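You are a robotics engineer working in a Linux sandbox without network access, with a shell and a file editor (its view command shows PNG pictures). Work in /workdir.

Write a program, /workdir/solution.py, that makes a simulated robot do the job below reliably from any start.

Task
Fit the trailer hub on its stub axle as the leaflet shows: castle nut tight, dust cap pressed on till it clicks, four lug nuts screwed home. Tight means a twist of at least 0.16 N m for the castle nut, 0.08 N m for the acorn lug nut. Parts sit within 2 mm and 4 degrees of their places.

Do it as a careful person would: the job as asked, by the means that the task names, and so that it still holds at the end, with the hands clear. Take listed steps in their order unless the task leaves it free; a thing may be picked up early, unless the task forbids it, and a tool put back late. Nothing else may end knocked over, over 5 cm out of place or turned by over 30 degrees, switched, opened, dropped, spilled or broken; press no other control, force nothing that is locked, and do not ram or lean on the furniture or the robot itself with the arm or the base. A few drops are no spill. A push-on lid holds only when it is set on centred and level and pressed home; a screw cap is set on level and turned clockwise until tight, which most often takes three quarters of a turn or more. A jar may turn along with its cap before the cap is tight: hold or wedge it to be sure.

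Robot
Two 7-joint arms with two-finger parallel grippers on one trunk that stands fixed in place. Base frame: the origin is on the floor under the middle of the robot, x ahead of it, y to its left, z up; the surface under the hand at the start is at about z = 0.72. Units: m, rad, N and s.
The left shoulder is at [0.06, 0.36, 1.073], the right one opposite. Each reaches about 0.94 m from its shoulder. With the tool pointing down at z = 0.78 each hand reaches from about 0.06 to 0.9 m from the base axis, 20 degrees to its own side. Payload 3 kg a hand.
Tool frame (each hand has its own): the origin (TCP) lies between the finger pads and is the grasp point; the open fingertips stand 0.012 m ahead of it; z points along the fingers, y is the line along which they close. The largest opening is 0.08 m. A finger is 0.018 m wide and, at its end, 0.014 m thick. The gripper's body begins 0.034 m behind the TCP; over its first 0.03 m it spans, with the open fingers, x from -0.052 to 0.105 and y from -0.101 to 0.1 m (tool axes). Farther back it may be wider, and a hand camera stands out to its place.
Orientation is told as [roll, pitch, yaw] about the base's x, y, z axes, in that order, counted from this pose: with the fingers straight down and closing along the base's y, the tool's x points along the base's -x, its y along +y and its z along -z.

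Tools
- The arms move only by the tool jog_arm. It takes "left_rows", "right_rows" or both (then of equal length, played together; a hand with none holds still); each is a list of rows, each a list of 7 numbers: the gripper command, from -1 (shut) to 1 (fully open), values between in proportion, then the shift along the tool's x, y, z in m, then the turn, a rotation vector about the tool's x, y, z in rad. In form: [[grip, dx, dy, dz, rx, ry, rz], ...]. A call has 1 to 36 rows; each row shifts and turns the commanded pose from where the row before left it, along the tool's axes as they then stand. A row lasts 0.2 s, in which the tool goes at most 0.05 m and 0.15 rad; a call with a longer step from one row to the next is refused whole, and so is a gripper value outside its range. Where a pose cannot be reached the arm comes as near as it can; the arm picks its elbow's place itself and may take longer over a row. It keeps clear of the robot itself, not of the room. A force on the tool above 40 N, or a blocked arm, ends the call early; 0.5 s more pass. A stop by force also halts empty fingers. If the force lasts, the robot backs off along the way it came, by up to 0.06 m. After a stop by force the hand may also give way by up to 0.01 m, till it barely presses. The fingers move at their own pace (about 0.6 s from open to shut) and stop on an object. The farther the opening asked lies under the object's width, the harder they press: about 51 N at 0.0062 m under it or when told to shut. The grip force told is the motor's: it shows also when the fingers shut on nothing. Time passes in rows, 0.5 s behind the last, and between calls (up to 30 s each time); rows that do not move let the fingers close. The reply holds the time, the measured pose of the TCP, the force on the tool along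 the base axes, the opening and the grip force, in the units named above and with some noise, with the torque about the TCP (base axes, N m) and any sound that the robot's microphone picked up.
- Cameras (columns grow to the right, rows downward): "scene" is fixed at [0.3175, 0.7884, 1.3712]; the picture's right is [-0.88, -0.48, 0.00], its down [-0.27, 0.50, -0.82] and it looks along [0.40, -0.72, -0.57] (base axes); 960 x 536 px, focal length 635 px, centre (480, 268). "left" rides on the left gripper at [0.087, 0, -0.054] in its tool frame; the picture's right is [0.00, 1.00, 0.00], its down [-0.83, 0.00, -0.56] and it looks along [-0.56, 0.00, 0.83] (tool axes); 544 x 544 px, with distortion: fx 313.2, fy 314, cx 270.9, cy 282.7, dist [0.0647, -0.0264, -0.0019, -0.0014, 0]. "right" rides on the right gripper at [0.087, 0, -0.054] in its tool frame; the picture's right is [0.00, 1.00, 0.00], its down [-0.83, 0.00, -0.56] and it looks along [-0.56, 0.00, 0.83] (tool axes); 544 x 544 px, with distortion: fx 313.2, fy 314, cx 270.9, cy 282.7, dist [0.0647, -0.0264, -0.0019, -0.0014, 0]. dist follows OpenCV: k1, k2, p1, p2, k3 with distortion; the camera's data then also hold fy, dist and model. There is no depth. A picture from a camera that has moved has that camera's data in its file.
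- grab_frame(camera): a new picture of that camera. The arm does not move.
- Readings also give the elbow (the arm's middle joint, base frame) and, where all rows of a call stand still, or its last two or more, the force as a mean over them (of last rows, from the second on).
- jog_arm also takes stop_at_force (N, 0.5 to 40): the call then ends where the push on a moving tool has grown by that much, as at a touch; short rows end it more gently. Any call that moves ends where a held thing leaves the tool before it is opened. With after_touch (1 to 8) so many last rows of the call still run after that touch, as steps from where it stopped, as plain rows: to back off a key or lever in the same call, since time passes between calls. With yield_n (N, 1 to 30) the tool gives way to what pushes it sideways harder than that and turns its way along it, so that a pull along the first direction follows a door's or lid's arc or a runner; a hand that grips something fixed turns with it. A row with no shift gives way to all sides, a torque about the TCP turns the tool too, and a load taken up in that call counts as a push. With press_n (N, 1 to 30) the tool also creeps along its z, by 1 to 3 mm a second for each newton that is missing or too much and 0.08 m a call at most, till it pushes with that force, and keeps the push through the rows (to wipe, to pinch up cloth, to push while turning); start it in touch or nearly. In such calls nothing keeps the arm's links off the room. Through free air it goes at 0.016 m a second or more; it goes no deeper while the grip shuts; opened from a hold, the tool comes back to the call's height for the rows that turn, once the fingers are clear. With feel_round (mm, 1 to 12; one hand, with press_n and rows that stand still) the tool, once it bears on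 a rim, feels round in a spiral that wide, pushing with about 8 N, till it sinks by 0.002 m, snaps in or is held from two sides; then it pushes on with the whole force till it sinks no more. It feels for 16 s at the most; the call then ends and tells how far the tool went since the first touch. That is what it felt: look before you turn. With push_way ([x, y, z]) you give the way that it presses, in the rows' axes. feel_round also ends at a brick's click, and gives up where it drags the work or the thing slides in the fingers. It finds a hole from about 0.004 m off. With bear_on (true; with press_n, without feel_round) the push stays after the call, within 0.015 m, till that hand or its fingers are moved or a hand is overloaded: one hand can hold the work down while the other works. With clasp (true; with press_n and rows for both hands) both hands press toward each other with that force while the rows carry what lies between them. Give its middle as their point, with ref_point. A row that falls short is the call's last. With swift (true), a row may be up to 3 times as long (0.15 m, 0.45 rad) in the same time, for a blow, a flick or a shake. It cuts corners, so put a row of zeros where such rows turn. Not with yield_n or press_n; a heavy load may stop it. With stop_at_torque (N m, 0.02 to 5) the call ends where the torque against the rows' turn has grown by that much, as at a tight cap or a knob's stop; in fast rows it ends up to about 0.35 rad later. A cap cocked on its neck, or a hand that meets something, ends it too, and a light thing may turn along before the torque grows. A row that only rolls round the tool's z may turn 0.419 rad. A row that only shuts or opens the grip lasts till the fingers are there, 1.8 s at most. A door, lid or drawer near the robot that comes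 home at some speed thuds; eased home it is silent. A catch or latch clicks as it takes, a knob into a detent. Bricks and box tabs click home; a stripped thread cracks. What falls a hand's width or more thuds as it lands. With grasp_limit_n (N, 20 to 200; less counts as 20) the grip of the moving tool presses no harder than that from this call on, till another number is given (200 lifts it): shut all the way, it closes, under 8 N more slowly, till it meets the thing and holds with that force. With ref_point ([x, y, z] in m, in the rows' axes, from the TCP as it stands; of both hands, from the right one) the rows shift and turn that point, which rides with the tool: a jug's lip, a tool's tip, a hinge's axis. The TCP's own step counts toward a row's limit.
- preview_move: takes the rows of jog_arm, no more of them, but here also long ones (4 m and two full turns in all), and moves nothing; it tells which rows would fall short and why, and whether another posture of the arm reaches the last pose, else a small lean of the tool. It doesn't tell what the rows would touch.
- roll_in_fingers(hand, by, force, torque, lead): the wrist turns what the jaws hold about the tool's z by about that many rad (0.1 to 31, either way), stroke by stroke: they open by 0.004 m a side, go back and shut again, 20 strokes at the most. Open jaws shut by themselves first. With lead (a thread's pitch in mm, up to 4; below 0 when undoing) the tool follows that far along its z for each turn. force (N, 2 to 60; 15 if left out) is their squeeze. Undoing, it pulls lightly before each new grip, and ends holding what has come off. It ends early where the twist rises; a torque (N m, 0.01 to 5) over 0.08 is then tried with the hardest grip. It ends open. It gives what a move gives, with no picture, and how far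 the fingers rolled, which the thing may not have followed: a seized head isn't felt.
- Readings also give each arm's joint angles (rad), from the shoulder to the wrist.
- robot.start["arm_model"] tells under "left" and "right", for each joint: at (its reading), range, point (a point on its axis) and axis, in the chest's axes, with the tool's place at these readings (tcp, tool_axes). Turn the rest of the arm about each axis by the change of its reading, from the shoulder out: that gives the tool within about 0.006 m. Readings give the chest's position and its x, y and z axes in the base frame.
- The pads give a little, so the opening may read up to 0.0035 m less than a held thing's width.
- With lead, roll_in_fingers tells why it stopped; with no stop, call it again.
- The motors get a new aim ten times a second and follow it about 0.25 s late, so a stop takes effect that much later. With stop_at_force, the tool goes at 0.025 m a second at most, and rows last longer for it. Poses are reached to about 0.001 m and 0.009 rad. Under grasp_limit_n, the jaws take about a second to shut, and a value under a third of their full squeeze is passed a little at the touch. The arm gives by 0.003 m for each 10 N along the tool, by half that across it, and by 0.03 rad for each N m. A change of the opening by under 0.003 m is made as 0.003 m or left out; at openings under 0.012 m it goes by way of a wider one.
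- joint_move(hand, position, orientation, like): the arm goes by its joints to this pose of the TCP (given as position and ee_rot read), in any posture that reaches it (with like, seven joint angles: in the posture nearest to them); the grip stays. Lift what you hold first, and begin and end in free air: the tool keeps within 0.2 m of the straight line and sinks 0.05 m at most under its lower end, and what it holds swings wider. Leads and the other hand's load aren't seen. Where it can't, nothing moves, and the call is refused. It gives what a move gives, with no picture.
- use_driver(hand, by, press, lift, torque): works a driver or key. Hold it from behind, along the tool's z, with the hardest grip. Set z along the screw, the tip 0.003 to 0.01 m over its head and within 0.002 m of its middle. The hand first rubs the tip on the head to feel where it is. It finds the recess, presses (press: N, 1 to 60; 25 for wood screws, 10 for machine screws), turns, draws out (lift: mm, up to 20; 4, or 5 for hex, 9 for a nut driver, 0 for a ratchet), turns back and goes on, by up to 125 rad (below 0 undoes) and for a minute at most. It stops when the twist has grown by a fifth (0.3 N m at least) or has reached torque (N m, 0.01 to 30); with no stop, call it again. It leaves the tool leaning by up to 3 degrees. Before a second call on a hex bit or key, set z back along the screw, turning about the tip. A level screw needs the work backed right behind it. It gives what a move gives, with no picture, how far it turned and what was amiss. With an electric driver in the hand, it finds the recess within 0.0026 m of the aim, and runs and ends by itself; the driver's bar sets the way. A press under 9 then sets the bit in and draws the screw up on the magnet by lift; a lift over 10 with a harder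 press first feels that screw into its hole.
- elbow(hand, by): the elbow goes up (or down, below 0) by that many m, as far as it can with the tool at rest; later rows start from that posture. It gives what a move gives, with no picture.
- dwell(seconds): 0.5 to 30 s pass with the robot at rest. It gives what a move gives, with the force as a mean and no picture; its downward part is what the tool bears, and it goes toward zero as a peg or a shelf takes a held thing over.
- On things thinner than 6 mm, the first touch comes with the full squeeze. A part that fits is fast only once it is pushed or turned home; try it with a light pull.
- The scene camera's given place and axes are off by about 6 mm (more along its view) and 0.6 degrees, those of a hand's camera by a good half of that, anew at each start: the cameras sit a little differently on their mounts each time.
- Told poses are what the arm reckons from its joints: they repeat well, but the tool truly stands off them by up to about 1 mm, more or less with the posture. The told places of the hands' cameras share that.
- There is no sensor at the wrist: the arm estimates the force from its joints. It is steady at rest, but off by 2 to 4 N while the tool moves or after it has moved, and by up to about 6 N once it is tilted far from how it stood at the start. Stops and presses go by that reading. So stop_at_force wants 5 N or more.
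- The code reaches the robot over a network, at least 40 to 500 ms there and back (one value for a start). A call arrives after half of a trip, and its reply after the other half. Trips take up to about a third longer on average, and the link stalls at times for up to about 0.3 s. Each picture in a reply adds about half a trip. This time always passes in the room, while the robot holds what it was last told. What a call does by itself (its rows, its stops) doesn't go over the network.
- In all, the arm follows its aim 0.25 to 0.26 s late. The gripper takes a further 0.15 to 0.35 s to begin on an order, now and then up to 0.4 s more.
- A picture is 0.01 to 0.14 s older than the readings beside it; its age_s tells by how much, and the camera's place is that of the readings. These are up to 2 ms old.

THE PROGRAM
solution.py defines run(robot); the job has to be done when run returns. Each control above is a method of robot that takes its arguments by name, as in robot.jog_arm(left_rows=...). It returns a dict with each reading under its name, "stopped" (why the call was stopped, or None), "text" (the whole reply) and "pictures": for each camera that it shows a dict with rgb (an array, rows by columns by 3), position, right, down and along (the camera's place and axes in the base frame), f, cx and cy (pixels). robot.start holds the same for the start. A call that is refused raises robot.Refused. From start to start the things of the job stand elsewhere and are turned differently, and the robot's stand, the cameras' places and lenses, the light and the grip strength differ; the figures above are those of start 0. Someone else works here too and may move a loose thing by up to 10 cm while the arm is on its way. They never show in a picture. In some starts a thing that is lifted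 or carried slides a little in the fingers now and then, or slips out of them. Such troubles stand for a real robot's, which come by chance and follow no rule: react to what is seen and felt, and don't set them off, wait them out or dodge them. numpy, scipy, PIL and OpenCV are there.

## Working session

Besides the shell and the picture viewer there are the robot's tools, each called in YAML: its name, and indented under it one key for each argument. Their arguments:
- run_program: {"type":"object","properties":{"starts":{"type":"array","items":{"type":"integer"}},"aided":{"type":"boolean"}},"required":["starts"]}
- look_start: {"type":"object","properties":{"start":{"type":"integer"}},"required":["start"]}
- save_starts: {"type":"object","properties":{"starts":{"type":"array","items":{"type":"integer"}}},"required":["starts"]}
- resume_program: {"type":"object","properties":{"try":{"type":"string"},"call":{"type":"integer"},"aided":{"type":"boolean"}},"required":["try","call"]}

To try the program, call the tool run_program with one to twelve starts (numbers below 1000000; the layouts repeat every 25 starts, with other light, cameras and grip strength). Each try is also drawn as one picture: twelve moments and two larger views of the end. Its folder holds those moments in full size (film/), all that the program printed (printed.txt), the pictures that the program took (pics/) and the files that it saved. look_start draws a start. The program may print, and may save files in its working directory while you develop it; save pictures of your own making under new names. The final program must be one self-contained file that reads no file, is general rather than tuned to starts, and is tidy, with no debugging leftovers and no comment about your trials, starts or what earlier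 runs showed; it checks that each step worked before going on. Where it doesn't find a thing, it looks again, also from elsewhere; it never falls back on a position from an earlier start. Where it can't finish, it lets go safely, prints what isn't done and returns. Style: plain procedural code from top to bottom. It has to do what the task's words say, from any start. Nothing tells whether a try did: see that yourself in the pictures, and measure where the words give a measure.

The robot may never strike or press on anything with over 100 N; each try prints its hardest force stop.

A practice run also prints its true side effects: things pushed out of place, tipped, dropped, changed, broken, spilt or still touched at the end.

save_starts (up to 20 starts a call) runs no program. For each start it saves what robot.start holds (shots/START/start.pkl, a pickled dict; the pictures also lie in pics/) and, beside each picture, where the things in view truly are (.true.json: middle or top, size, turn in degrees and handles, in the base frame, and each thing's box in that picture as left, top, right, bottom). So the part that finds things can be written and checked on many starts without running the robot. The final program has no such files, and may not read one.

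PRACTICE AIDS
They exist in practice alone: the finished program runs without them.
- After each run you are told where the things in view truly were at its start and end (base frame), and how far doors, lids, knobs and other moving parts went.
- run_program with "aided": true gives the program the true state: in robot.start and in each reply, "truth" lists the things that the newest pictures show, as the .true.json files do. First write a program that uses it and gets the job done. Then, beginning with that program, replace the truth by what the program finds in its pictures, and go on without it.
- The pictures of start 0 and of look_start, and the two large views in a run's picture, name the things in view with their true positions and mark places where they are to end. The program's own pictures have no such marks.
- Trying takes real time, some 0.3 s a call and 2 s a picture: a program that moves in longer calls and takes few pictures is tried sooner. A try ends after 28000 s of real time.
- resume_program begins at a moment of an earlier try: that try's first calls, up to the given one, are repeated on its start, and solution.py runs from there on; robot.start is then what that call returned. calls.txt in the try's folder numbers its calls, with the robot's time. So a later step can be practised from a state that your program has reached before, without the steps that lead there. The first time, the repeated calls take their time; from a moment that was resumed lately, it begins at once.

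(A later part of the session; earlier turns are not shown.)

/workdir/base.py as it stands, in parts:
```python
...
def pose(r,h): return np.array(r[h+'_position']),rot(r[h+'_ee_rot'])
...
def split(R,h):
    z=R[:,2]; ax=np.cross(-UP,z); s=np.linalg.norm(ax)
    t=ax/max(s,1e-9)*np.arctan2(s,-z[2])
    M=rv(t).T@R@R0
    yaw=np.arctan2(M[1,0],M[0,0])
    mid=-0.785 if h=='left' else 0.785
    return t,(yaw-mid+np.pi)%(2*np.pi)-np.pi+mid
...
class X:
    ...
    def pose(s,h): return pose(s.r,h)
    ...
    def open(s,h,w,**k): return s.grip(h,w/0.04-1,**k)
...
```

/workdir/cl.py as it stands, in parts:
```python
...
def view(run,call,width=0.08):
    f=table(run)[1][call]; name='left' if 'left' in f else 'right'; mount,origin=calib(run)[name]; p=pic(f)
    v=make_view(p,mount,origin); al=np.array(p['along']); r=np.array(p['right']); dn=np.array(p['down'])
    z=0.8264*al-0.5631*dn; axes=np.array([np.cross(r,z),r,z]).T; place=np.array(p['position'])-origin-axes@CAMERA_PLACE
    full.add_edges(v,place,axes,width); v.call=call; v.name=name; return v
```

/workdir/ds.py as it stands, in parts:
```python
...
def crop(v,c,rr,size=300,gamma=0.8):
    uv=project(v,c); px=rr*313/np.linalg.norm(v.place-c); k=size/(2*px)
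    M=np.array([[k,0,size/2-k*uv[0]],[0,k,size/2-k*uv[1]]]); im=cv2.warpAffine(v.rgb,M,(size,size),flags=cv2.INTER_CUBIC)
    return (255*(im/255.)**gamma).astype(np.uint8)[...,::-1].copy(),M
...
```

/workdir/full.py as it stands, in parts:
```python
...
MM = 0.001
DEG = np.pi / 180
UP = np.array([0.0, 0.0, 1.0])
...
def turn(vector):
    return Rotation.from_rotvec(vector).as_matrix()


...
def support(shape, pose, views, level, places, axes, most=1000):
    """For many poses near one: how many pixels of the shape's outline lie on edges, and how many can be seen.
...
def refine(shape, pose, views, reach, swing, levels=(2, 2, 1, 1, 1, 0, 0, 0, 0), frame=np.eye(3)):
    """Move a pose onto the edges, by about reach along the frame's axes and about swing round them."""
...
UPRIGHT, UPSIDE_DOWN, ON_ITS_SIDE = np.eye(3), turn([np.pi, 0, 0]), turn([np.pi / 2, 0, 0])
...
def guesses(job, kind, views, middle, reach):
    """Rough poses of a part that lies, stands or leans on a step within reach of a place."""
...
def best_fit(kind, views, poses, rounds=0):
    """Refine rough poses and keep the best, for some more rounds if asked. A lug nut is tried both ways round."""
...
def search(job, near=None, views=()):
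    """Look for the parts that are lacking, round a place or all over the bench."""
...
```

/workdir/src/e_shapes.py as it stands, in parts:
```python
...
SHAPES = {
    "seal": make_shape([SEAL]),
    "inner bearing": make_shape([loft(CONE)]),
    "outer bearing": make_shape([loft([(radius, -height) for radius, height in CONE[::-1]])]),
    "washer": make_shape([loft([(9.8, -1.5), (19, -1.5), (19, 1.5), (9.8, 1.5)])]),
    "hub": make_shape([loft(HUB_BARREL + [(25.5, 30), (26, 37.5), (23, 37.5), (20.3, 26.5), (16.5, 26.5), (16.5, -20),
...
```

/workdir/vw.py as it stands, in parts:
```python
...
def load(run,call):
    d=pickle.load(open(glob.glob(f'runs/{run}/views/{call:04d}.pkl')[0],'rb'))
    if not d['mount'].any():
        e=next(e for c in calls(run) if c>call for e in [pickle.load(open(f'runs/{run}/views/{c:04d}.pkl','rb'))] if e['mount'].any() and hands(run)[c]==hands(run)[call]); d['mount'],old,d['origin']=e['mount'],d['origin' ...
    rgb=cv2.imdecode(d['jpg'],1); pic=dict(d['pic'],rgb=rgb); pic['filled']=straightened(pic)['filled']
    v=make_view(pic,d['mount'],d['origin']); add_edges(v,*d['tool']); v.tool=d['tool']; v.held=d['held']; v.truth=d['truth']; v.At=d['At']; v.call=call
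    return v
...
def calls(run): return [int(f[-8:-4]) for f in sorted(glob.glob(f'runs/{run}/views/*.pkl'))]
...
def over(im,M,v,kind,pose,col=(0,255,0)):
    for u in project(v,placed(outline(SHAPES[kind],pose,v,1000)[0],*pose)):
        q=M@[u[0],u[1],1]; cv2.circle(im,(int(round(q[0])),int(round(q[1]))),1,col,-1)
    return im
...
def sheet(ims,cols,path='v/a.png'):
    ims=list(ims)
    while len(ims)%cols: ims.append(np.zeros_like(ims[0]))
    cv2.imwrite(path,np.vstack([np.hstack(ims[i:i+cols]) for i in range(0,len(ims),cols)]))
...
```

View /workdir/v/a.png

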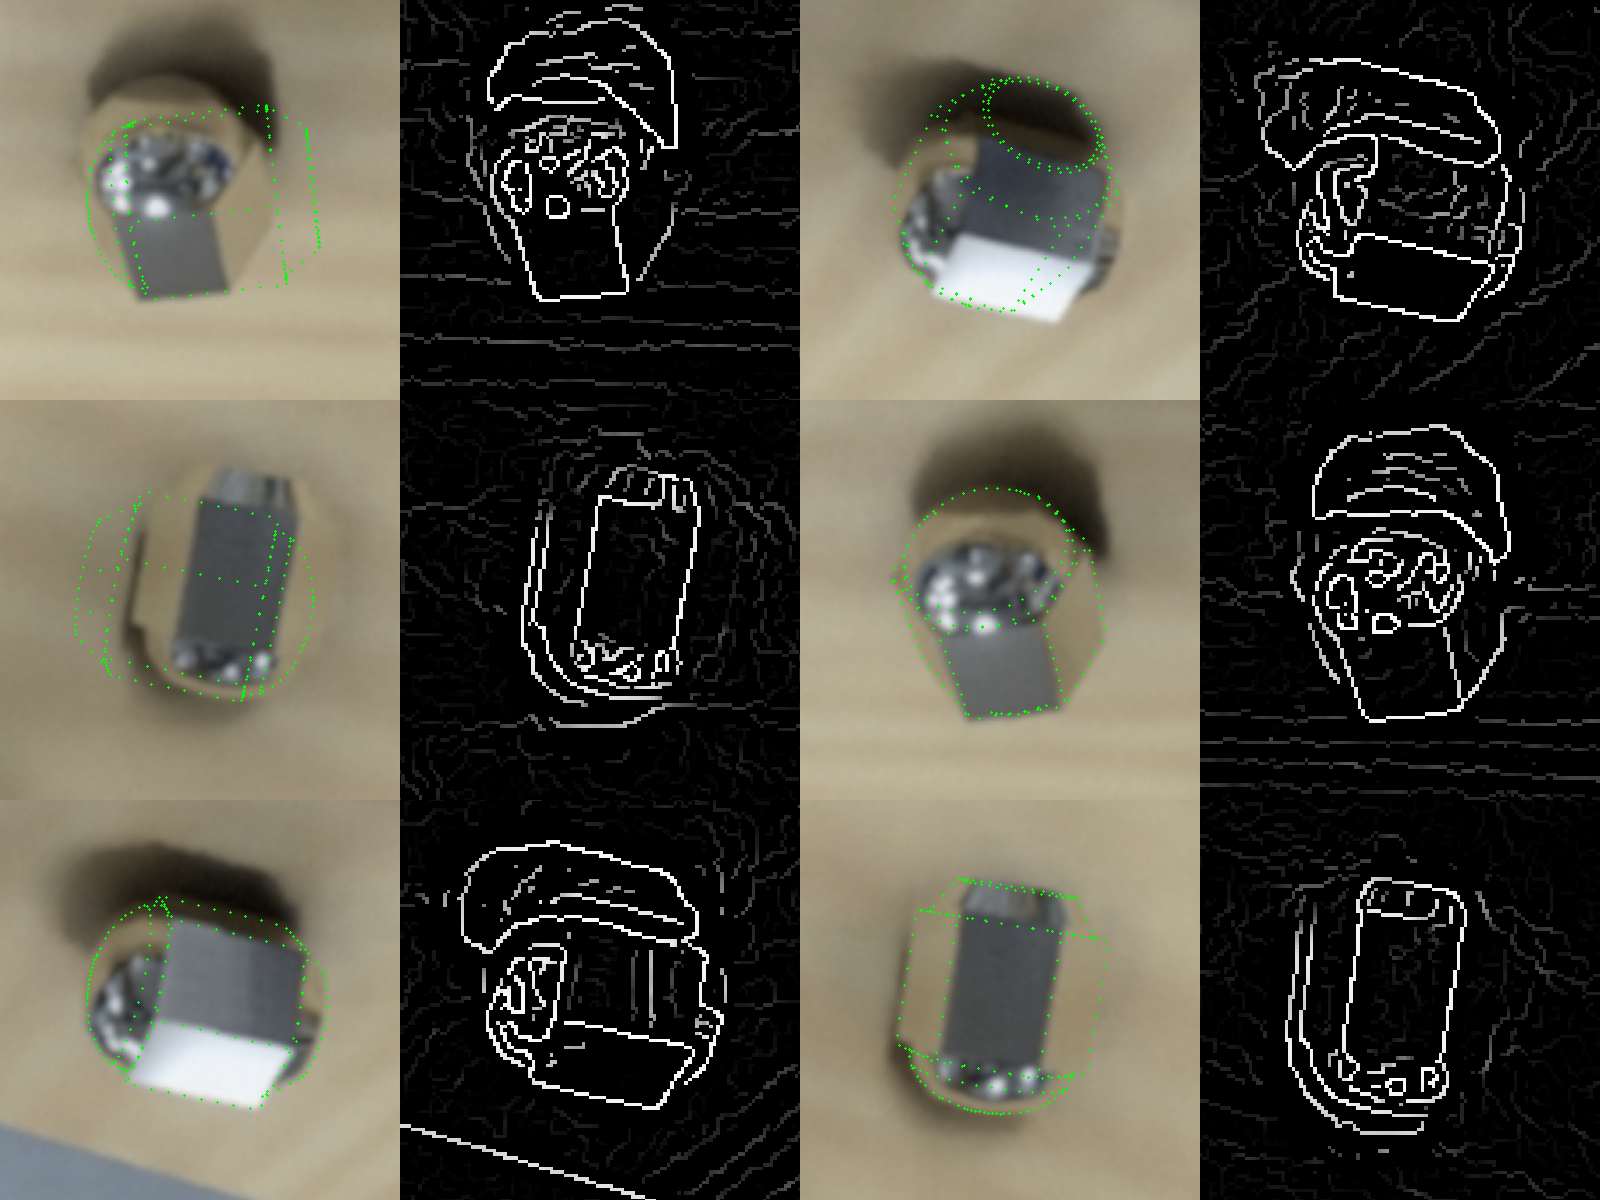

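```bash
cd /workdir && cat > t51.py <<'E'
from cl import *
run='417'
job=SimpleNamespace(setbacks=0); S=SHAPES['lug nut']
place=np.array([7,-230.6,10.5])*MM
vs=[view(run,c) for c in [680,683,686]]
tr=turn(UP*(-81.5)*DEG)@ON_ITS_SIDE; print(tr[:,2])
for dp in ([0,0,0],[3,0,0],[-3,0,0],[0,3,0],[0,-3,0],[0,0,2]):
  for ax in (tr,tr@UPSIDE_DOWN):
    f=best_fit('lug nut',vs,[(place+np.array(dp)*MM,ax)],2); print(dp,f.pose[0]*1e3,f.pose[1][:,2],'%.3f %.0f'%(f.share,f.score))
for s,p in guesses(job,'lug nut',vs,place,12*MM): print('%.2f'%s,p[0]*1e3,p[1][:,2])
for lv in (2,1,0):
    for ax in (tr,tr@UPSIDE_DOWN):
        e,w=support(S,(place,ax),vs,lv,place[None],ax[None],130); print(lv,e,w,e/np.sqrt(w+300))
E
export OMP_NUM_THREADS=1 OPENBLAS_NUM_THREADS=1; python t51.py; sed -n 1,62p src/e_shapes.py
```

```text
[-0.99 -0.15  0.  ]
[0, 0, 0] [   6.16 -231.61   10.79] [-0.98 -0.14  0.12] 0.132 52
[0, 0, 0] [   6.09 -231.65   10.72] [-0.98 -0.13  0.13] 0.127 43
[3, 0, 0] [   6.24 -231.72   10.9 ] [-0.98 -0.14  0.11] 0.132 51
[3, 0, 0] [   6.12 -231.72   10.74] [-0.98 -0.13  0.14] 0.129 46
[-3, 0, 0] [   6.23 -231.6    10.94] [-0.98 -0.15  0.12] 0.132 51
[-3, 0, 0] [   6.13 -231.65   10.91] [-0.98 -0.14  0.14] 0.129 47
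[0, 3, 0] [   6.15 -231.62   10.88] [-0.98 -0.15  0.12] 0.133 52
[0, 3, 0] [   6.   -231.73   10.68] [-0.98 -0.12  0.15] 0.124 38
[0, -3, 0] [   6.25 -231.74   10.96] [-0.98 -0.15  0.12] 0.132 52
[0, -3, 0] [   6.13 -231.62   11.05] [-0.98 -0.15  0.14] 0.128 45
[0, 0, 2] [   6.17 -231.66   10.89] [-0.98 -0.14  0.12] 0.132 51
[0, 0, 2] [   6.16 -231.56   10.79] [-0.98 -0.14  0.13] 0.130 48
9.31 [  10.   -230.6     9.75] [0.97 0.26 0.  ]
7.59 [   7.   -230.6     9.75] [ 1. -0.  0.]
5.74 [  10.   -230.6     9.75] [0.87 0.5  0.  ]
4.99 [   4.   -230.6     9.75] [ 0.26 -0.97  0.  ]
4.81 [   4.  -230.6   14. ] [0. 0. 1.]
4.45 [   4.   -230.6     9.75] [ 0. -1.  0.]
4.29 [  10.   -230.6     9.75] [ 0.5  -0.87  0.  ]
3.75 [   4.   -227.6     9.75] [ 0.97 -0.26  0.  ]
3.39 [   7.  -227.6   14. ] [0. 0. 1.]
2.89 [  10.   -233.6     9.75] [ 0.71 -0.71  0.  ]
2.48 [   4.   -230.6     9.75] [0.71 0.71 0.  ]
2.42 [   4.   -227.6     9.75] [0.26 0.97 0.  ]
2.28 [  10.   -236.6     9.75] [ 0.87 -0.5   0.  ]
1.46 [   4.   -230.6     9.75] [0.5  0.87 0.  ]
2 [385.61] [1627.15] [8.78]
2 [475.37] [1860.87] [10.23]
1 [211.04] [1627.15] [4.81]
1 [265.05] [1860.87] [5.7]
0 [94.83] [1627.15] [2.16]
0 [100.32] [1860.87] [2.16]


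# ---------------------------------------------------------------- shapes of the parts

def loft(profile, middle=(0, 0), spin=0.0, squash=1.0, count=36):
    """Rings of points for a profile of (radius, height) or (radius, height, sides) in mm.

    The profile runs outward along the bottom, up the outside and back down the bore.
    """
    angles = np.arange(count) * 2 * np.pi / count
    rings = []
    for radius, height, *sides in profile:
        radii = radius / np.cos(wrapped(angles - np.pi / 2, 2 * np.pi / sides[0])) if sides else radius
        rings.append(np.stack([middle[0] + radii * np.cos(angles), middle[1] + squash * radii * np.sin(angles),
                               np.full(count, height)], -1))
    return np.array(rings) @ turn([0, 0, spin * DEG]).T * MM


def crown_tooth(middle):
    """Rings of points for one of the teeth between the castle nut's slots."""
    angles = (middle + np.array([-20, -7, 7, 20])) * DEG
    face = np.array([14.4 * heading(angle) for angle in angles] + [9.6 * heading(angle) for angle in angles[::-1]])
    core = np.broadcast_to(face.mean(0), face.shape)
    return np.array([core + 3.2 * UP, face + 3.2 * UP, face + 7.5 * UP, core + 7.5 * UP]) * MM


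def make_shape(lofts):
    """Edges and a voxel model of a solid. Each edge keeps the normals of the two faces that meet in it."""
    corners = np.concatenate([rings.reshape(-1, 3) for rings in lofts])
    radius = np.linalg.norm(corners, axis=1).max()
    cell = max(0.4 * MM, radius / 70)
    half = int(radius / cell) + 2
    voxels = np.zeros((2 * half,) * 3, np.uint8)
    edges = []
    for rings in lofts:
        ahead, above = np.roll(rings, -1, 1), np.roll(rings, -1, 0)
        normals = unit(np.cross(np.roll(ahead, -1, 0) - rings, above - ahead))
        for ends, others, level in ((ahead, np.roll(normals, 1, 0), True), (above, np.roll(normals, 1, 1), False)):
            agreement = np.sum(normals * others, -1)
            sharp = (agreement < 0.93) | ((agreement > 0.99999) & level)
            edges.append(np.dstack([rings, ends, normals, others, sharp]).reshape(-1, 13))
        for layer, height in enumerate((np.arange(2 * half) - half + 0.5) * cell):
            cuts = [low + (high - low) * (height - low[0, 2]) / (high[0, 2] - low[0, 2])
                    for low, high in zip(rings, above) if (low[0, 2] < height) != (high[0, 2] < height)]
            outlines = [np.int32(16 * (cut[:, :2] / cell + half - 0.5)) for cut in cuts]
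            voxels[layer] |= cv2.fillPoly(np.zeros_like(voxels[layer]), outlines, 1, shift=4) if cuts else 0
    edges = np.concatenate(edges)
    lengths = np.linalg.norm(edges[:, 3:6] - edges[:, :3], axis=1)
    pieces = np.ceil(lengths / (radius / 7)).astype(int) * (lengths > 0.2 * MM)
    shares = np.concatenate([(np.arange(count) + 0.5) / count for count in pieces if count])[:, None]
    edges, lengths = np.repeat(edges, pieces, 0), np.repeat(lengths / np.maximum(pieces, 1), pieces)
    along = edges[:, 3:6] - edges[:, :3]
    points, normals = edges[:, :3] + along * shares, np.array([edges[:, 6:9], edges[:, 9:12]])
    hull = corners[ConvexHull(corners).vertices]
    return SimpleNamespace(points=points, steps=unit(along) * lengths[:, None], sharp=edges[:, 12] > 0,
                           normals=normals, offsets=np.sum(normals * points, -1), voxels=voxels, cell=cell,
                           hull=hull, shell=hull[::len(hull) // 60 + 1], radius=radius, foot=-hull[:, 2].min())


# Each shape stands as it is fitted, with its middle at the origin.
CONE = [(13.3, -7), (20, -7), (20, -6.3), (22.5, -6.3), (22.5, -5.2), (19.7, 5.2), (19.7, 6), (17, 6), (17, 7),
        (13.3, 7)]
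```

```bash
cd /workdir && cat > t52.py <<'E'
from cl import *
run='417'
S=SHAPES['lug nut']
place=np.array([7,-230.6,10.5])*MM
tr=turn(UP*(-81.5)*DEG)@ON_ITS_SIDE
ims=[]
for c in [680,683,686,689,698,859,905,914]:
    v=view(run,c)
    f=refine(S,(place,tr),[v],np.array([1,1,0.01])*MM,np.array([0.1,0.1,2])*DEG); print(c,f.pose[0]*1e3,f.pose[1][:,2],'%.3f %.0f'%(f.share,f.score))
    im,M=crop(v,place,0.022); ims.append(over(im.copy(),M,v,'lug nut',(place,tr)))
sheet(ims,4)
E
export OMP_NUM_THREADS=1 OPENBLAS_NUM_THREADS=1; python t52.py
```

```text
680 [   4.01 -231.32   10.5 ] [-0.99 -0.14  0.  ] 0.239 75
683 [   6.78 -232.65   10.5 ] [-0.99 -0.17  0.  ] 0.289 102
686 [   7.34 -230.82   10.5 ] [-0.98 -0.18 -0.  ] 0.149 26
689 [   6.94 -231.11   10.5 ] [-0.99 -0.17  0.  ] 0.096 -1
698 [   8.38 -230.18   10.5 ] [-0.99 -0.16 -0.  ] 0.175 22
859 [   7.09 -232.54   10.5 ] [-0.98 -0.17  0.  ] 0.210 47
905 [   7.68 -230.58   10.5 ] [-0.99 -0.13  0.  ] 0.262 58
914 [   6.71 -230.24   10.5 ] [-0.98 -0.17  0.  ] 0.236 43
```

View /workdir/v/a.png

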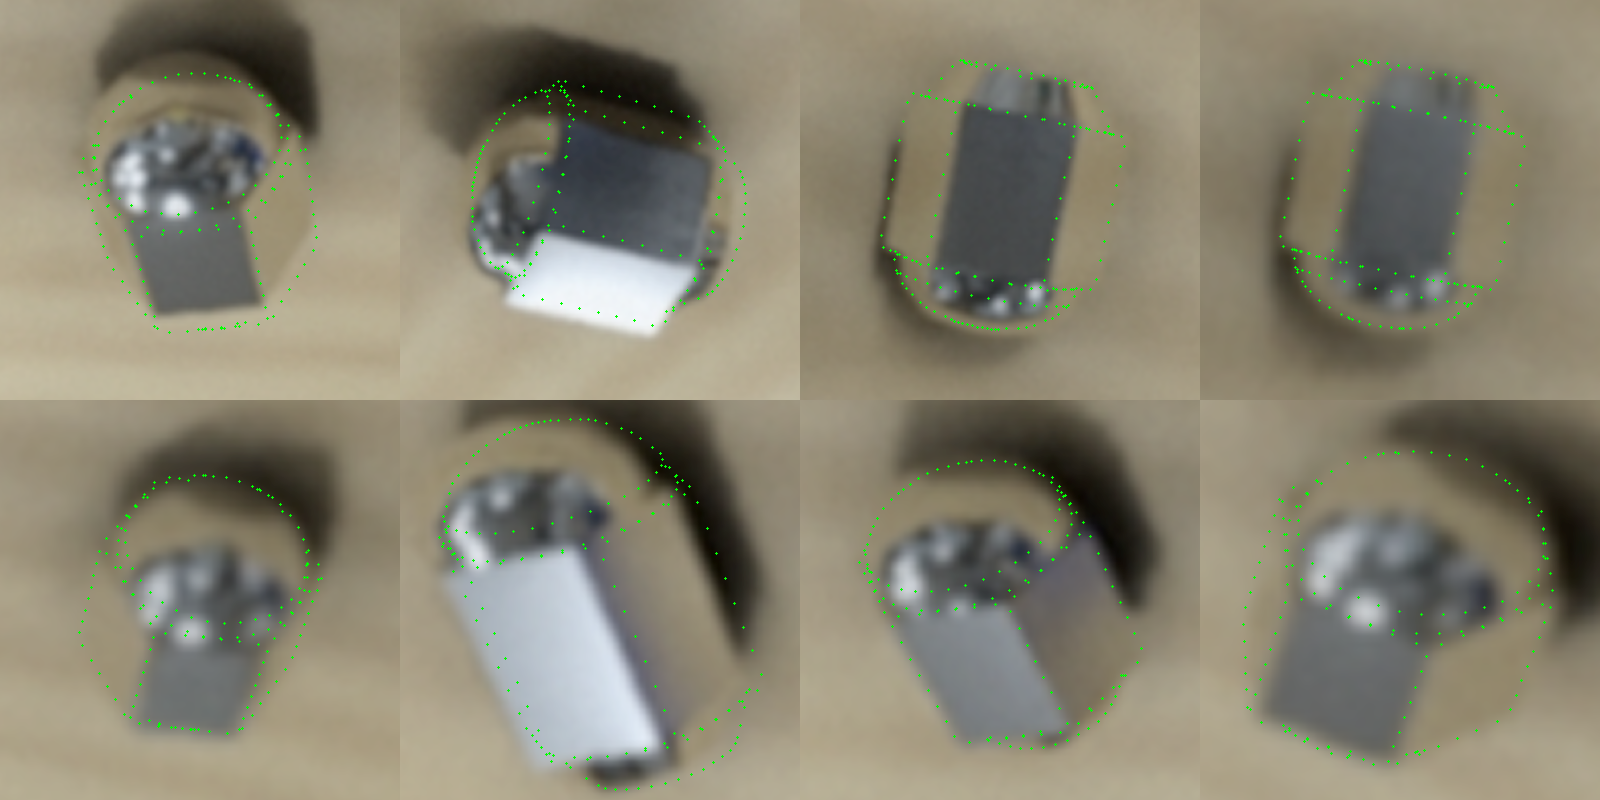

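```bash
cd /workdir && cat > t53.py <<'E'
import glob,re,numpy as np,collections
T=collections.defaultdict(list)
for f in sorted(glob.glob('runs/0[34]*/ev.txt')):
    if f<'runs/036': continue
    for l in open(f):
        m=re.search(r'close (.*?) fit\[\((.*?)\).*sh([-\d.]+) sc([-\d]+)\] (\d) views\s+TRUE (?:d\((.*?)\))?',l)
        if m:
            d=np.linalg.norm(eval(m[6])) if m[6] else 999
            T[m[1],d<8].append((float(m[3]),int(m[4]),f[5:-7],l.split()[0],round(d)))
for k,v in sorted(T.items()):
    v.sort(); print(k,len(v),'med',v[len(v)//2][0], v[:6] if k[1] else v[-5:])
E
python t53.py; du -sh runs; ls -d runs/0[34]*/views | wc -l; df -h /workdir | tail -1
```

```text
('castle nut', np.False_) 10 med 0.11 [(0.11, 11, '043_start176', '700', 320), (0.12, 31, '043_start176', '427', 618), (0.17, 146, '049_start312', '339', 361), (0.17, 153, '049_start305', '101', 562), (0.18, 158, '043_start176', '175', 624)]
('castle nut', np.True_) 104 med 0.31 [(0.19, 181, '043_start190', '103', 3), (0.22, 327, '043_start178', '349', 1), (0.23, 321, '036_start166', '440', 1), (0.24, 360, '036_start169', '572', 1), (0.25, 382, '045_start207', '296', 1), (0.25, 389, '047_start314', '751', 2)]
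('dust cap', np.False_) 4 med 0.17 [(0.03, -253, '045_start221', '417', 82), (0.03, -189, '043_start190', '470', 67), (0.17, 199, '047_start314', '123', 67), (0.17, 232, '045_start227', '375', 88)]
('dust cap', np.True_) 88 med 0.44 [(0.23, 405, '047_start309', '821', 1), (0.25, 465, '047_start309', '830', 1), (0.26, 531, '048_start309', '12', 1), (0.26, 540, '047_start309', '758', 1), (0.26, 542, '047_start309', '767', 1), (0.27, 534, '047_start309', '812', 1)]
('hub', np.True_) 75 med 0.41 [(0.25, 827, '036_start170', '379', 1), (0.25, 841, '036_start170', '442', 1), (0.25, 846, '036_start170', '397', 1), (0.26, 865, '036_start170', '433', 1), (0.26, 867, '036_start170', '388', 1), (0.26, 872, '036_start170', '406', 1)]
('inner bearing', np.False_) 6 med 0.1 [(0.06, -131, '043_start182', '604', 339), (0.07, -109, '043_start182', '287', 507), (0.1, 12, '043_start182', '700', 25), (0.19, 296, '043_start182', '627', 270), (0.2, 244, '036_start164', '420', 193)]
('inner bearing', np.True_) 49 med 0.46 [(0.34, 881, '043_start176', '223', 2), (0.37, 812, '047_start314', '506', 2), (0.39, 902, '045_start226', '140', 0), (0.39, 934, '036_start169', '245', 1), (0.39, 976, '043_start182', '360', 2), (0.39, 1071, '043_start178', '218', 1)]
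('lug nut', np.False_) 27 med 0.08 [(0.12, 27, '047_start300', '490', 167), (0.12, 31, '049_start313', '174', 92), (0.13, 48, '047_start300', '569', 303), (0.14, 68, '049_start305', '772', 52), (0.15, 66, '047_start300', '1491', 868)]
('lug nut', np.True_) 340 med 0.3 [(0.18, 121, '049_start316', '196', 2), (0.19, 116, '043_start178', '103', 2), (0.19, 130, '049_start319', '897', 0), (0.19, 134, '045_start205', '458', 1), (0.2, 143, '047_start320', '765', 1), (0.2, 171, '047_start314', '268', 4)]
('outer bearing', np.True_) 54 med 0.47 [(0.2, 346, '036_start168', '524', 5), (0.34, 681, '036_start169', '466', 1), (0.34, 834, '036_start168', '470', 1), (0.35, 775, '045_start226', '206', 2), (0.36, 830, '047_start309', '508', 2), (0.36, 904, '036_start168', '492', 1)]
('seal', np.True_) 58 med 0.52 [(0.36, 720, '036_start168', '185', 1), (0.38, 615, '049_start319', '400', 0), (0.39, 879, '036_start167', '161', 1), (0.4, 876, '047_start314', '443', 1), (0.41, 863, '047_start314', '396', 2), (0.43, 923, '047_start314', '408', 1)]
('washer', np.False_) 1 med 0.01 [(0.01, -139, '036_start165', '398', 63)]
('washer', np.True_) 59 med 0.51 [(0.36, 400, '047_start314', '673', 1), (0.38, 479, '047_start314', '651', 3), (0.39, 435, '045_start226', '241', 2), (0.41, 493, '045_start227', '255', 1), (0.41, 510, '036_start169', '533', 1), (0.44, 504, '039_start167', '24', 1)]
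2.7G	runs
61
/dev/vda        252G  4.4G   77G   6% /
```

```bash
cd /workdir && cat > t54.py <<'E'
import glob,re,numpy as np
for f in sorted(glob.glob('runs/0[234]*/ev.txt')):
    L=open(f).read().split('\n')
    for i,l in enumerate(L):
        if ' stop ' in l and 'left the tool' in l:
            pk=next((x for x in L[i::-1] if '> pick_up' in x),''); m=re.search(r'pick_up\s+(\w) (.*?)\((.*?)\)',pk)
            if not m or 'nut' not in m[2]: continue
            rec=any('> recover' in x for x in L[i:i+8])
            if not rec: continue
            fd=next((x for x in L[i:i+40] if 'found '+m[2] in x),''); n=re.search(r'found .*?\((.*?)\).*TRUE (\S+)',fd)
            p=np.array(eval(re.search(r'stop \w \((.*?)\)',l)[1])); g=eval(re.search(r'goal \((.*?)\)',l)[1])
            print(f[5:-7],l.split()[0],m[2][:3],'from',np.round(eval(m[3])),'stop',p.round(),'goal',np.round(g),'->',(np.round(eval(n[1])),'rolled %.0f'%np.linalg.norm((eval(n[1])-p)[:2]),n[2][:22]) if n else None)
E
python t54.py | sed 's/array//g; s/\. / /g; s/\.\]/]/g; s/  */ /g'; sed -n 1,75p src/j_mount.py
```

```text
024_start106 1011 lug from [-156 -70 10] stop [-156 -70 63] goal [-40 40 105] -> (([-144., -60., 10]), 'rolled 15', 'd(2.1,-0.6,-0.5)')
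024_start106 1200 lug from [-154 -110 10] stop [-96 -35 141] goal [-40 40 105] -> (([ 41., -80., 14]), 'rolled 144', 'd(-4.7,42.7,63.7)')
025_start127 910 lug from [-155 110 10] stop [-155 111 44] goal [-155 110 56] -> (([-157., 110., 10]), 'rolled 2', 'd(0.8,0.6,-0.5)')
025_start127 939 lug from [-157 111 10] stop [-157 111 56] goal [-157 111 56] -> (([-163., 110., 10]), 'rolled 6', 'd(0.6,0.4,-0.5)')
025_start133 953 lug from [ -76 -329 10] stop [-105 -84 82] goal [-40 40 106] -> (([-116., -132., 10]), 'rolled 50', 'd(-0.2,-0.5,-0.5)')
036_start165 533 cas from [-161 -108 8] stop [-160 -68 57] goal [ 0 0 152] -> (([-160., -84., 8]), 'rolled 15', 'd(-0.5,0.7,-0.5)')
043_start184 721 lug from [ 87 -334 10] stop [ -53 -246 48] goal [-136 -90 40] -> (([ -4., -275., 10]), 'rolled 57', 'd(-0.6,0.2,-0.5)')
043_start186 831 lug from [ 132 -193 10] stop [ -91 -152 56] goal [-149 -112 41] -> (([ -78., -155., 12]), 'rolled 13', 'd(0.4,-0.1,-0.3)')
045_start221 323 cas from [-156 -291 8] stop [-158 -164 53] goal [ -0 -0 151] -> (([-157., -191., 8]), 'rolled 27', 'd(-0.6,0.2,-0.5)')
045_start221 899 lug from [-155 -330 10] stop [-118 -65 75] goal [-41 39 107] -> (([-125., -119., 10]), 'rolled 54', 'd(-0.3,-0.4,-0.5)')
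047_start300 151 cas from [ -11 -331 8] stop [ -90 -291 47] goal [-181 -168 41] -> (([ -53., -311., 8]), 'rolled 42', 'd(0.9,-0.1,-0.5)')
047_start300 924 lug from [-156 -70 10] stop [-105 14 96] goal [-40 40 112] -> (([-116., 12., 14]), 'rolled 11', 'd(0.2,-0.2,-0.0)')
047_start300 1033 lug from [-178 -377 -2] stop [-166 -333 48] goal [-155 -290 40] -> (([-171., -349., 10]), 'rolled 17', 'd(1.0,-0.7,-0.5)')
047_start309 222 lug from [ 93 -229 10] stop [ 93 -229 56] goal [ 93 -229 56] -> (([ 92., -225., 10]), 'rolled 5', 'd(-0.8,-0.2,-0.5)')
047_start309 244 lug from [ 86 -334 10] stop [ 37 -357 50] goal [ -23 -385 43] -> (([ 62., -344., 10]), 'rolled 29', 'd(-0.1,-0.0,-0.5)')
047_start320 797 lug from [-155 39 10] stop [-155 22 46] goal [-155 10 38] -> (([-134., 46., 10]), 'rolled 32', 'd(0.2,0.5,-0.5)')
049_start302 968 lug from [-155 110 10] stop [-92 53 106] goal [-40 40 112] -> (([-110., 79., 10]), 'rolled 31', 'd(-0.9,0.4,-0.5)')
049_start305 869 lug from [-155 -110 10] stop [-169 -61 56] goal [-40 40 112] -> (([-112., -80., 10]), 'rolled 60', 'd(-1.2,0.9,-0.5)')
049_start316 746 lug from [-170 175 10] stop [-170 175 49] goal [-170 175 56] -> (([-169., 176., 10]), 'rolled 1', 'd(0.4,0.3,-0.5)')
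049_start322 771 lug from [ -64 -333 10] stop [ -64 -333 41] goal [ -64 -333 53] -> (([ -65., -334., 10]), 'rolled 1', 'd(0.3,-0.9,-0.5)')


# ---------------------------------------------------------------- fitting the parts on the axle

AXLE_TOP = 126 * MM
CASTLE_YAW, CASTLE_GRIP, CASTLE_PITCH = 60 * DEG, 129.5 * MM, 1.5 * MM
TAPS = np.array([[0, 0, 0]] + [radius * heading(angle * DEG) for radius, first in ((1.1, 0), (2.2, 30))
                               for angle in range(first, 360, 60)]) * MM


def held_height(arm):
    return held_pose(arm)[0][2]


def bring_over(job, arm, place, yaw, margin):
    """Carry the held part, upright, to a place, and allow for any slide in the fingers on the way."""
    for _ in range(3):
        goal = holding_at(arm.held, place, yaw, upright_pitch(arm.held.pose[1][:, 2]))
        near = np.linalg.norm(goal[0] - arm.aim[0]) < 20 * MM
        way = route(arm, arm.aim, goal, 10 * MM) if near else free_way(job, arm, goal, margin=margin)
        before = arm.held.pose
        if not (way and carry_through(arm, way) and see_held(arm)):
            return False
        if not fit_for_mounting(arm.held.kind, arm.held.pose[1][:, 2]):
            return False
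        if arm.held.pose is before:
            break
    return True


def lower_onto(arm, rim, narrow, bottom, taps):
    """Lower the held part over a rim and through a narrow place; the heights are those of its middle.

    The hand steers onto its line while the part still has play. Where that lands on the rim, it tries beside.
    """
    (start, axes), top = arm.aim, held_height(arm)
    for offset in taps:
        line = start + offset - top * UP
        move(arm, line + top * UP, axes)
        for height in np.linspace(top, narrow + 1.5 * MM, 4)[1:]:
            true_up(arm, 0.6)
            if not move(arm, line + height * UP, axes, step=10 * MM, stop_at_force=6):
                break
        else:
            true_up(arm, 0.6)
            if move(arm, line + max(narrow - 8 * MM, bottom) * UP, axes, step=2 * MM, stop_at_force=6):
                move(arm, line + bottom * UP, axes, step=10 * MM, stop_at_force=6)
        if held_height(arm) < rim - 3 * MM:
            return True
        move(arm, np.append(arm.aim[0][:2], start[2]), axes, step=10 * MM)
        if not still_holds(arm):
            break
    return False


def lowest_height(job, arm):
    """How low the held part's middle can be brought over the axle before the hand meets something."""
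    heights = np.arange(PARTS[arm.held.kind].seat - 2 * MM, held_height(arm), 0.5 * MM)
    places = arm.aim[0] + (heights[:, None] - held_height(arm)) * UP
    body = np.concatenate([HAND_POINTS, finger_points(arm.width)])
    return heights[np.argmax(clearance(placed(body, places, arm.aim[1]), solids_of(job)) > 1.5 * MM)]


def put_on_axle(job, arm):
    """Lower the held part over the spindle as far as it or the hand goes, and let go of it."""
    kind = arm.held.kind
    clear = AXLE_TOP + SHAPES[kind].foot
    rim = PARTS[kind].seat + 10 * MM if kind == "dust cap" else clear
    narrow = rim - {"washer": 0, "castle nut": 0, "dust cap": 2}.get(kind, 14) * MM
    if not bring_over(job, arm, (clear + 18 * MM) * UP, CASTLE_YAW if kind == "castle nut" else 0.0, 16 * MM):
        return False
    if kind == "seal":
        # Squeezed, it only passes the thread; over that it is let out.
        shift(arm, (AXLE_TOP - 7 * MM - held_height(arm)) * UP, step=10 * MM, stop_at_force=6)
        set_fingers(arm, 47 * MM)
```

```bash
cd /workdir && python seq.py 413 show 1001 1004 1007 1010 1019 1028; sed -n '1010,1019p' runs/051_start413/calls.txt; sed -n '667,677p;709,718p' runs/051_start413/calls.txt
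```

```text
1010 1779.0 s grab_frame
1011 1781.2 s jog_arm
1012 1782.8 s jog_arm
1013 1785.0 s jog_arm
1014 1785.8 s jog_arm
1015 1786.9 s jog_arm
1016 1788.1 s jog_arm
1017 1788.2 s preview_move
1018 1790.0 s jog_arm
1019 1790.1 s grab_frame
667 1120.2 s grab_frame
668 1122.4 s jog_arm
669 1124.6 s jog_arm
670 1126.2 s jog_arm
671 1126.3 s preview_move
672 1128.3 s jog_arm
673 1129.4 s jog_arm
674 1130.6 s jog_arm
675 1130.7 s preview_move
676 1132.9 s jog_arm
677 1133.0 s grab_frame
709 1188.8 s grab_frame
710 1191.0 s jog_arm
711 1192.6 s jog_arm
712 1194.2 s jog_arm
713 1195.3 s jog_arm
714 1196.5 s jog_arm
715 1201.7 s jog_arm
716 1202.4 s joint_move
717 1202.6 s preview_move
718 1207.3 s jog_arm
```

View /workdir/v/a.png

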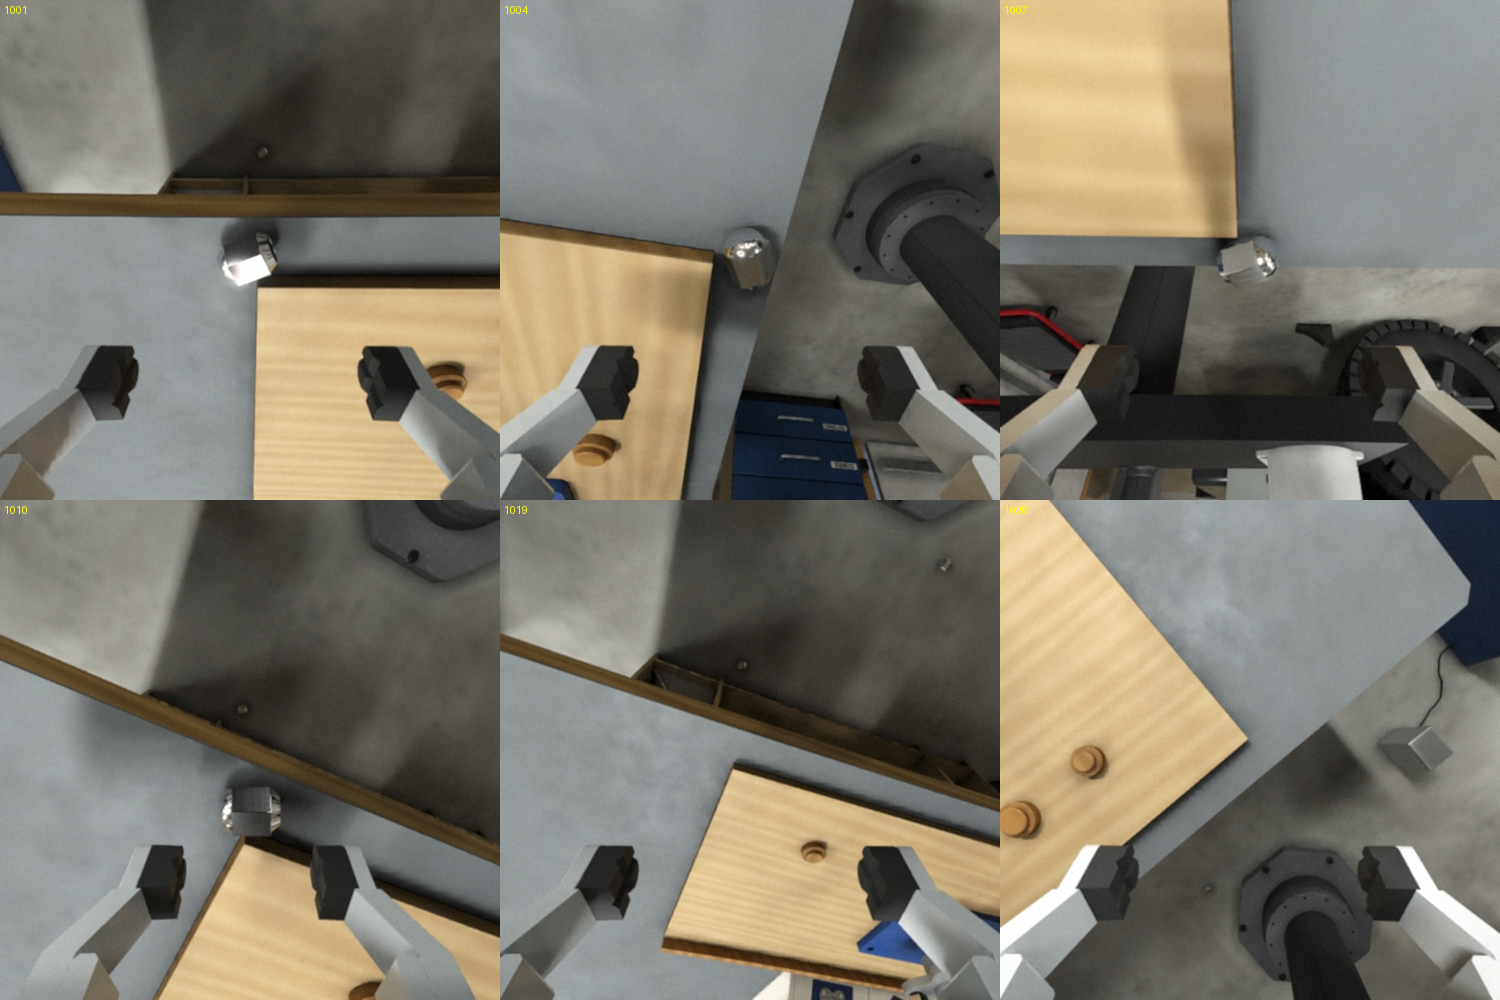

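```bash
cd /workdir && cp -r src src_bak_051 && cat > t55.py <<'E'
import glob,re,pickle,collections,numpy as np
from vw import *
import cl
T=collections.defaultdict(list)
for f in sorted(glob.glob('runs/0[34]*/ev.txt')):
    if f<'runs/036' or '048_' in f: continue
    for l in open(f):
        m=re.search(r'close (.*?) fit\[\((.*?)\).*sh([-\d.]+) sc([-\d]+)\] (\d) views\s+TRUE (?:d\((.*?)\))?',l)
        if m:
            d=np.linalg.norm(eval(m[6])) if m[6] else 999
            T[m[1],bool(d<8)].append((float(m[3]),f[5:-7],int(l.split()[0]),np.array(eval(m[2]))*MM,int(m[5])))
cases=[]
for (kind,ok),v in sorted(T.items()):
    v.sort(key=lambda x:x[0])
    for sh,run,c,p,n in (v[:{'lug nut':30,'castle nut':10}.get(kind,4)] if ok else v):
        cases.append((kind,ok,run,c,p,sh,lambda run=run,c=c,n=n:[load(run,k) for k in [k for k in calls(run) if k<=c][-n:]]))
cases.append(('lug nut',True,'417',686,np.array([7,-230.6,10.5])*MM,0.13,lambda:[cl.view('417',c) for c in (680,683,686)]))
job=SimpleNamespace(setbacks=1); out=[]
for kind,ok,run,c,p,sh,get in cases:
    try: vs=get()
    except Exception as e: print('skip',run,c,repr(e)[:50]); continue
    S=SHAPES[kind]
    fs=[refine(S,q,vs,1.5*MM,6*DEG) for _,q in guesses(job,kind,vs,p,12*MM)[:6]]
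    f=max(fs,key=lambda f:f.score); f=best_fit(kind,vs,[f.pose],1)
    e,w=support(S,f.pose,vs,1,f.pose[0][None],f.pose[1][None])
    row=[f.share,float(e[0]/w[0])]
    for reach in (0.4,0.7):
        own=[refine(S,f.pose,[v],reach*MM,1e-4,(1,0,0)) for v in vs]
        wh=np.array([o.score/(o.share-0.1) for o in own]); row.append(float(np.sum([o.share for o in own]*wh)/wh.sum()))
    row.append(float(np.median([o.share for o in own])))
    print(kind,ok,run,c,'was',sh,'moved %.0f'%(np.linalg.norm(f.pose[0]-p)*1e3),np.array(row).round(3),flush=True); out.append((kind,ok,run,c,row))
pickle.dump(out,open('t55.pkl','wb'))
E
export OMP_NUM_THREADS=1 OPENBLAS_NUM_THREADS=1; time python t55.py > t55.out; python - <<'E'
import pickle,numpy as np,collections
np.set_printoptions(precision=3,suppress=True,linewidth=200)
o=pickle.load(open('/workdir/t55.pkl','rb'))
for kind in sorted({x[0] for x in o}):
    for ok in (True,False):
        a=np.array([x[4] for x in o if x[0]==kind and x[1]==ok])
        if len(a):
            s=np.sort(a,0); print(kind,ok,len(a)); print(s[:3] if ok else s[::-1][:4])
E
grep skip t55.out | head; tail -1 t55.out
```

```text
castle nut True 10
[[0.218 0.284 0.258 0.26  0.239]
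 [0.224 0.303 0.269 0.27  0.255]
 [0.23  0.307 0.274 0.276 0.269]]
castle nut False 10
[[0.177 0.291 0.2   0.202 0.186]
 [0.161 0.281 0.178 0.18  0.168]
 [0.142 0.24  0.154 0.155 0.161]
 [0.115 0.185 0.123 0.124 0.143]]
dust cap True 4
[[0.23  0.309 0.245 0.247 0.228]
 [0.245 0.327 0.261 0.264 0.238]
 [0.258 0.367 0.278 0.286 0.244]]
dust cap False 4
[[0.17  0.208 0.171 0.171 0.053]
 [0.162 0.205 0.166 0.164 0.033]
 [0.047 0.065 0.048 0.048 0.014]
 [0.03  0.047 0.033 0.035 0.004]]
hub True 4
[[0.246 0.385 0.252 0.253 0.208]
 [0.246 0.388 0.255 0.256 0.214]
 [0.254 0.389 0.263 0.263 0.229]]
inner bearing True 4
[[0.322 0.513 0.388 0.401 0.38 ]
 [0.366 0.545 0.416 0.419 0.434]
 [0.374 0.549 0.449 0.451 0.464]]
inner bearing False 6
[[0.207 0.335 0.218 0.222 0.216]
 [0.191 0.313 0.192 0.209 0.211]
 [0.099 0.18  0.103 0.119 0.132]
 [0.078 0.129 0.079 0.078 0.089]]
lug nut True 31
[[0.121 0.174 0.168 0.176 0.179]
 [0.188 0.219 0.204 0.204 0.19 ]
 [0.189 0.22  0.209 0.212 0.206]]
lug nut False 27
[[0.138 0.204 0.141 0.142 0.151]
 [0.134 0.202 0.139 0.14  0.136]
 [0.129 0.202 0.135 0.137 0.126]
 [0.117 0.2   0.123 0.125 0.124]]
outer bearing True 4
[[0.315 0.432 0.328 0.329 0.285]
 [0.335 0.5   0.395 0.398 0.304]
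 [0.338 0.527 0.396 0.398 0.4  ]]
seal True 4
[[0.344 0.461 0.381 0.384 0.382]
 [0.366 0.541 0.462 0.469 0.483]
 [0.383 0.563 0.521 0.523 0.536]]
washer True 4
[[0.35  0.566 0.436 0.438 0.446]
 [0.372 0.571 0.459 0.463 0.458]
 [0.372 0.593 0.46  0.465 0.487]]
washer False 1
[[0.012 0.017 0.012 0.013 0.011]]
lug nut True 417 686 was 0.13 moved 2 [0.12 0.17 0.17 0.18 0.18]
real	0m49.456s
user	0m50.343s
sys	0m0.379s
```

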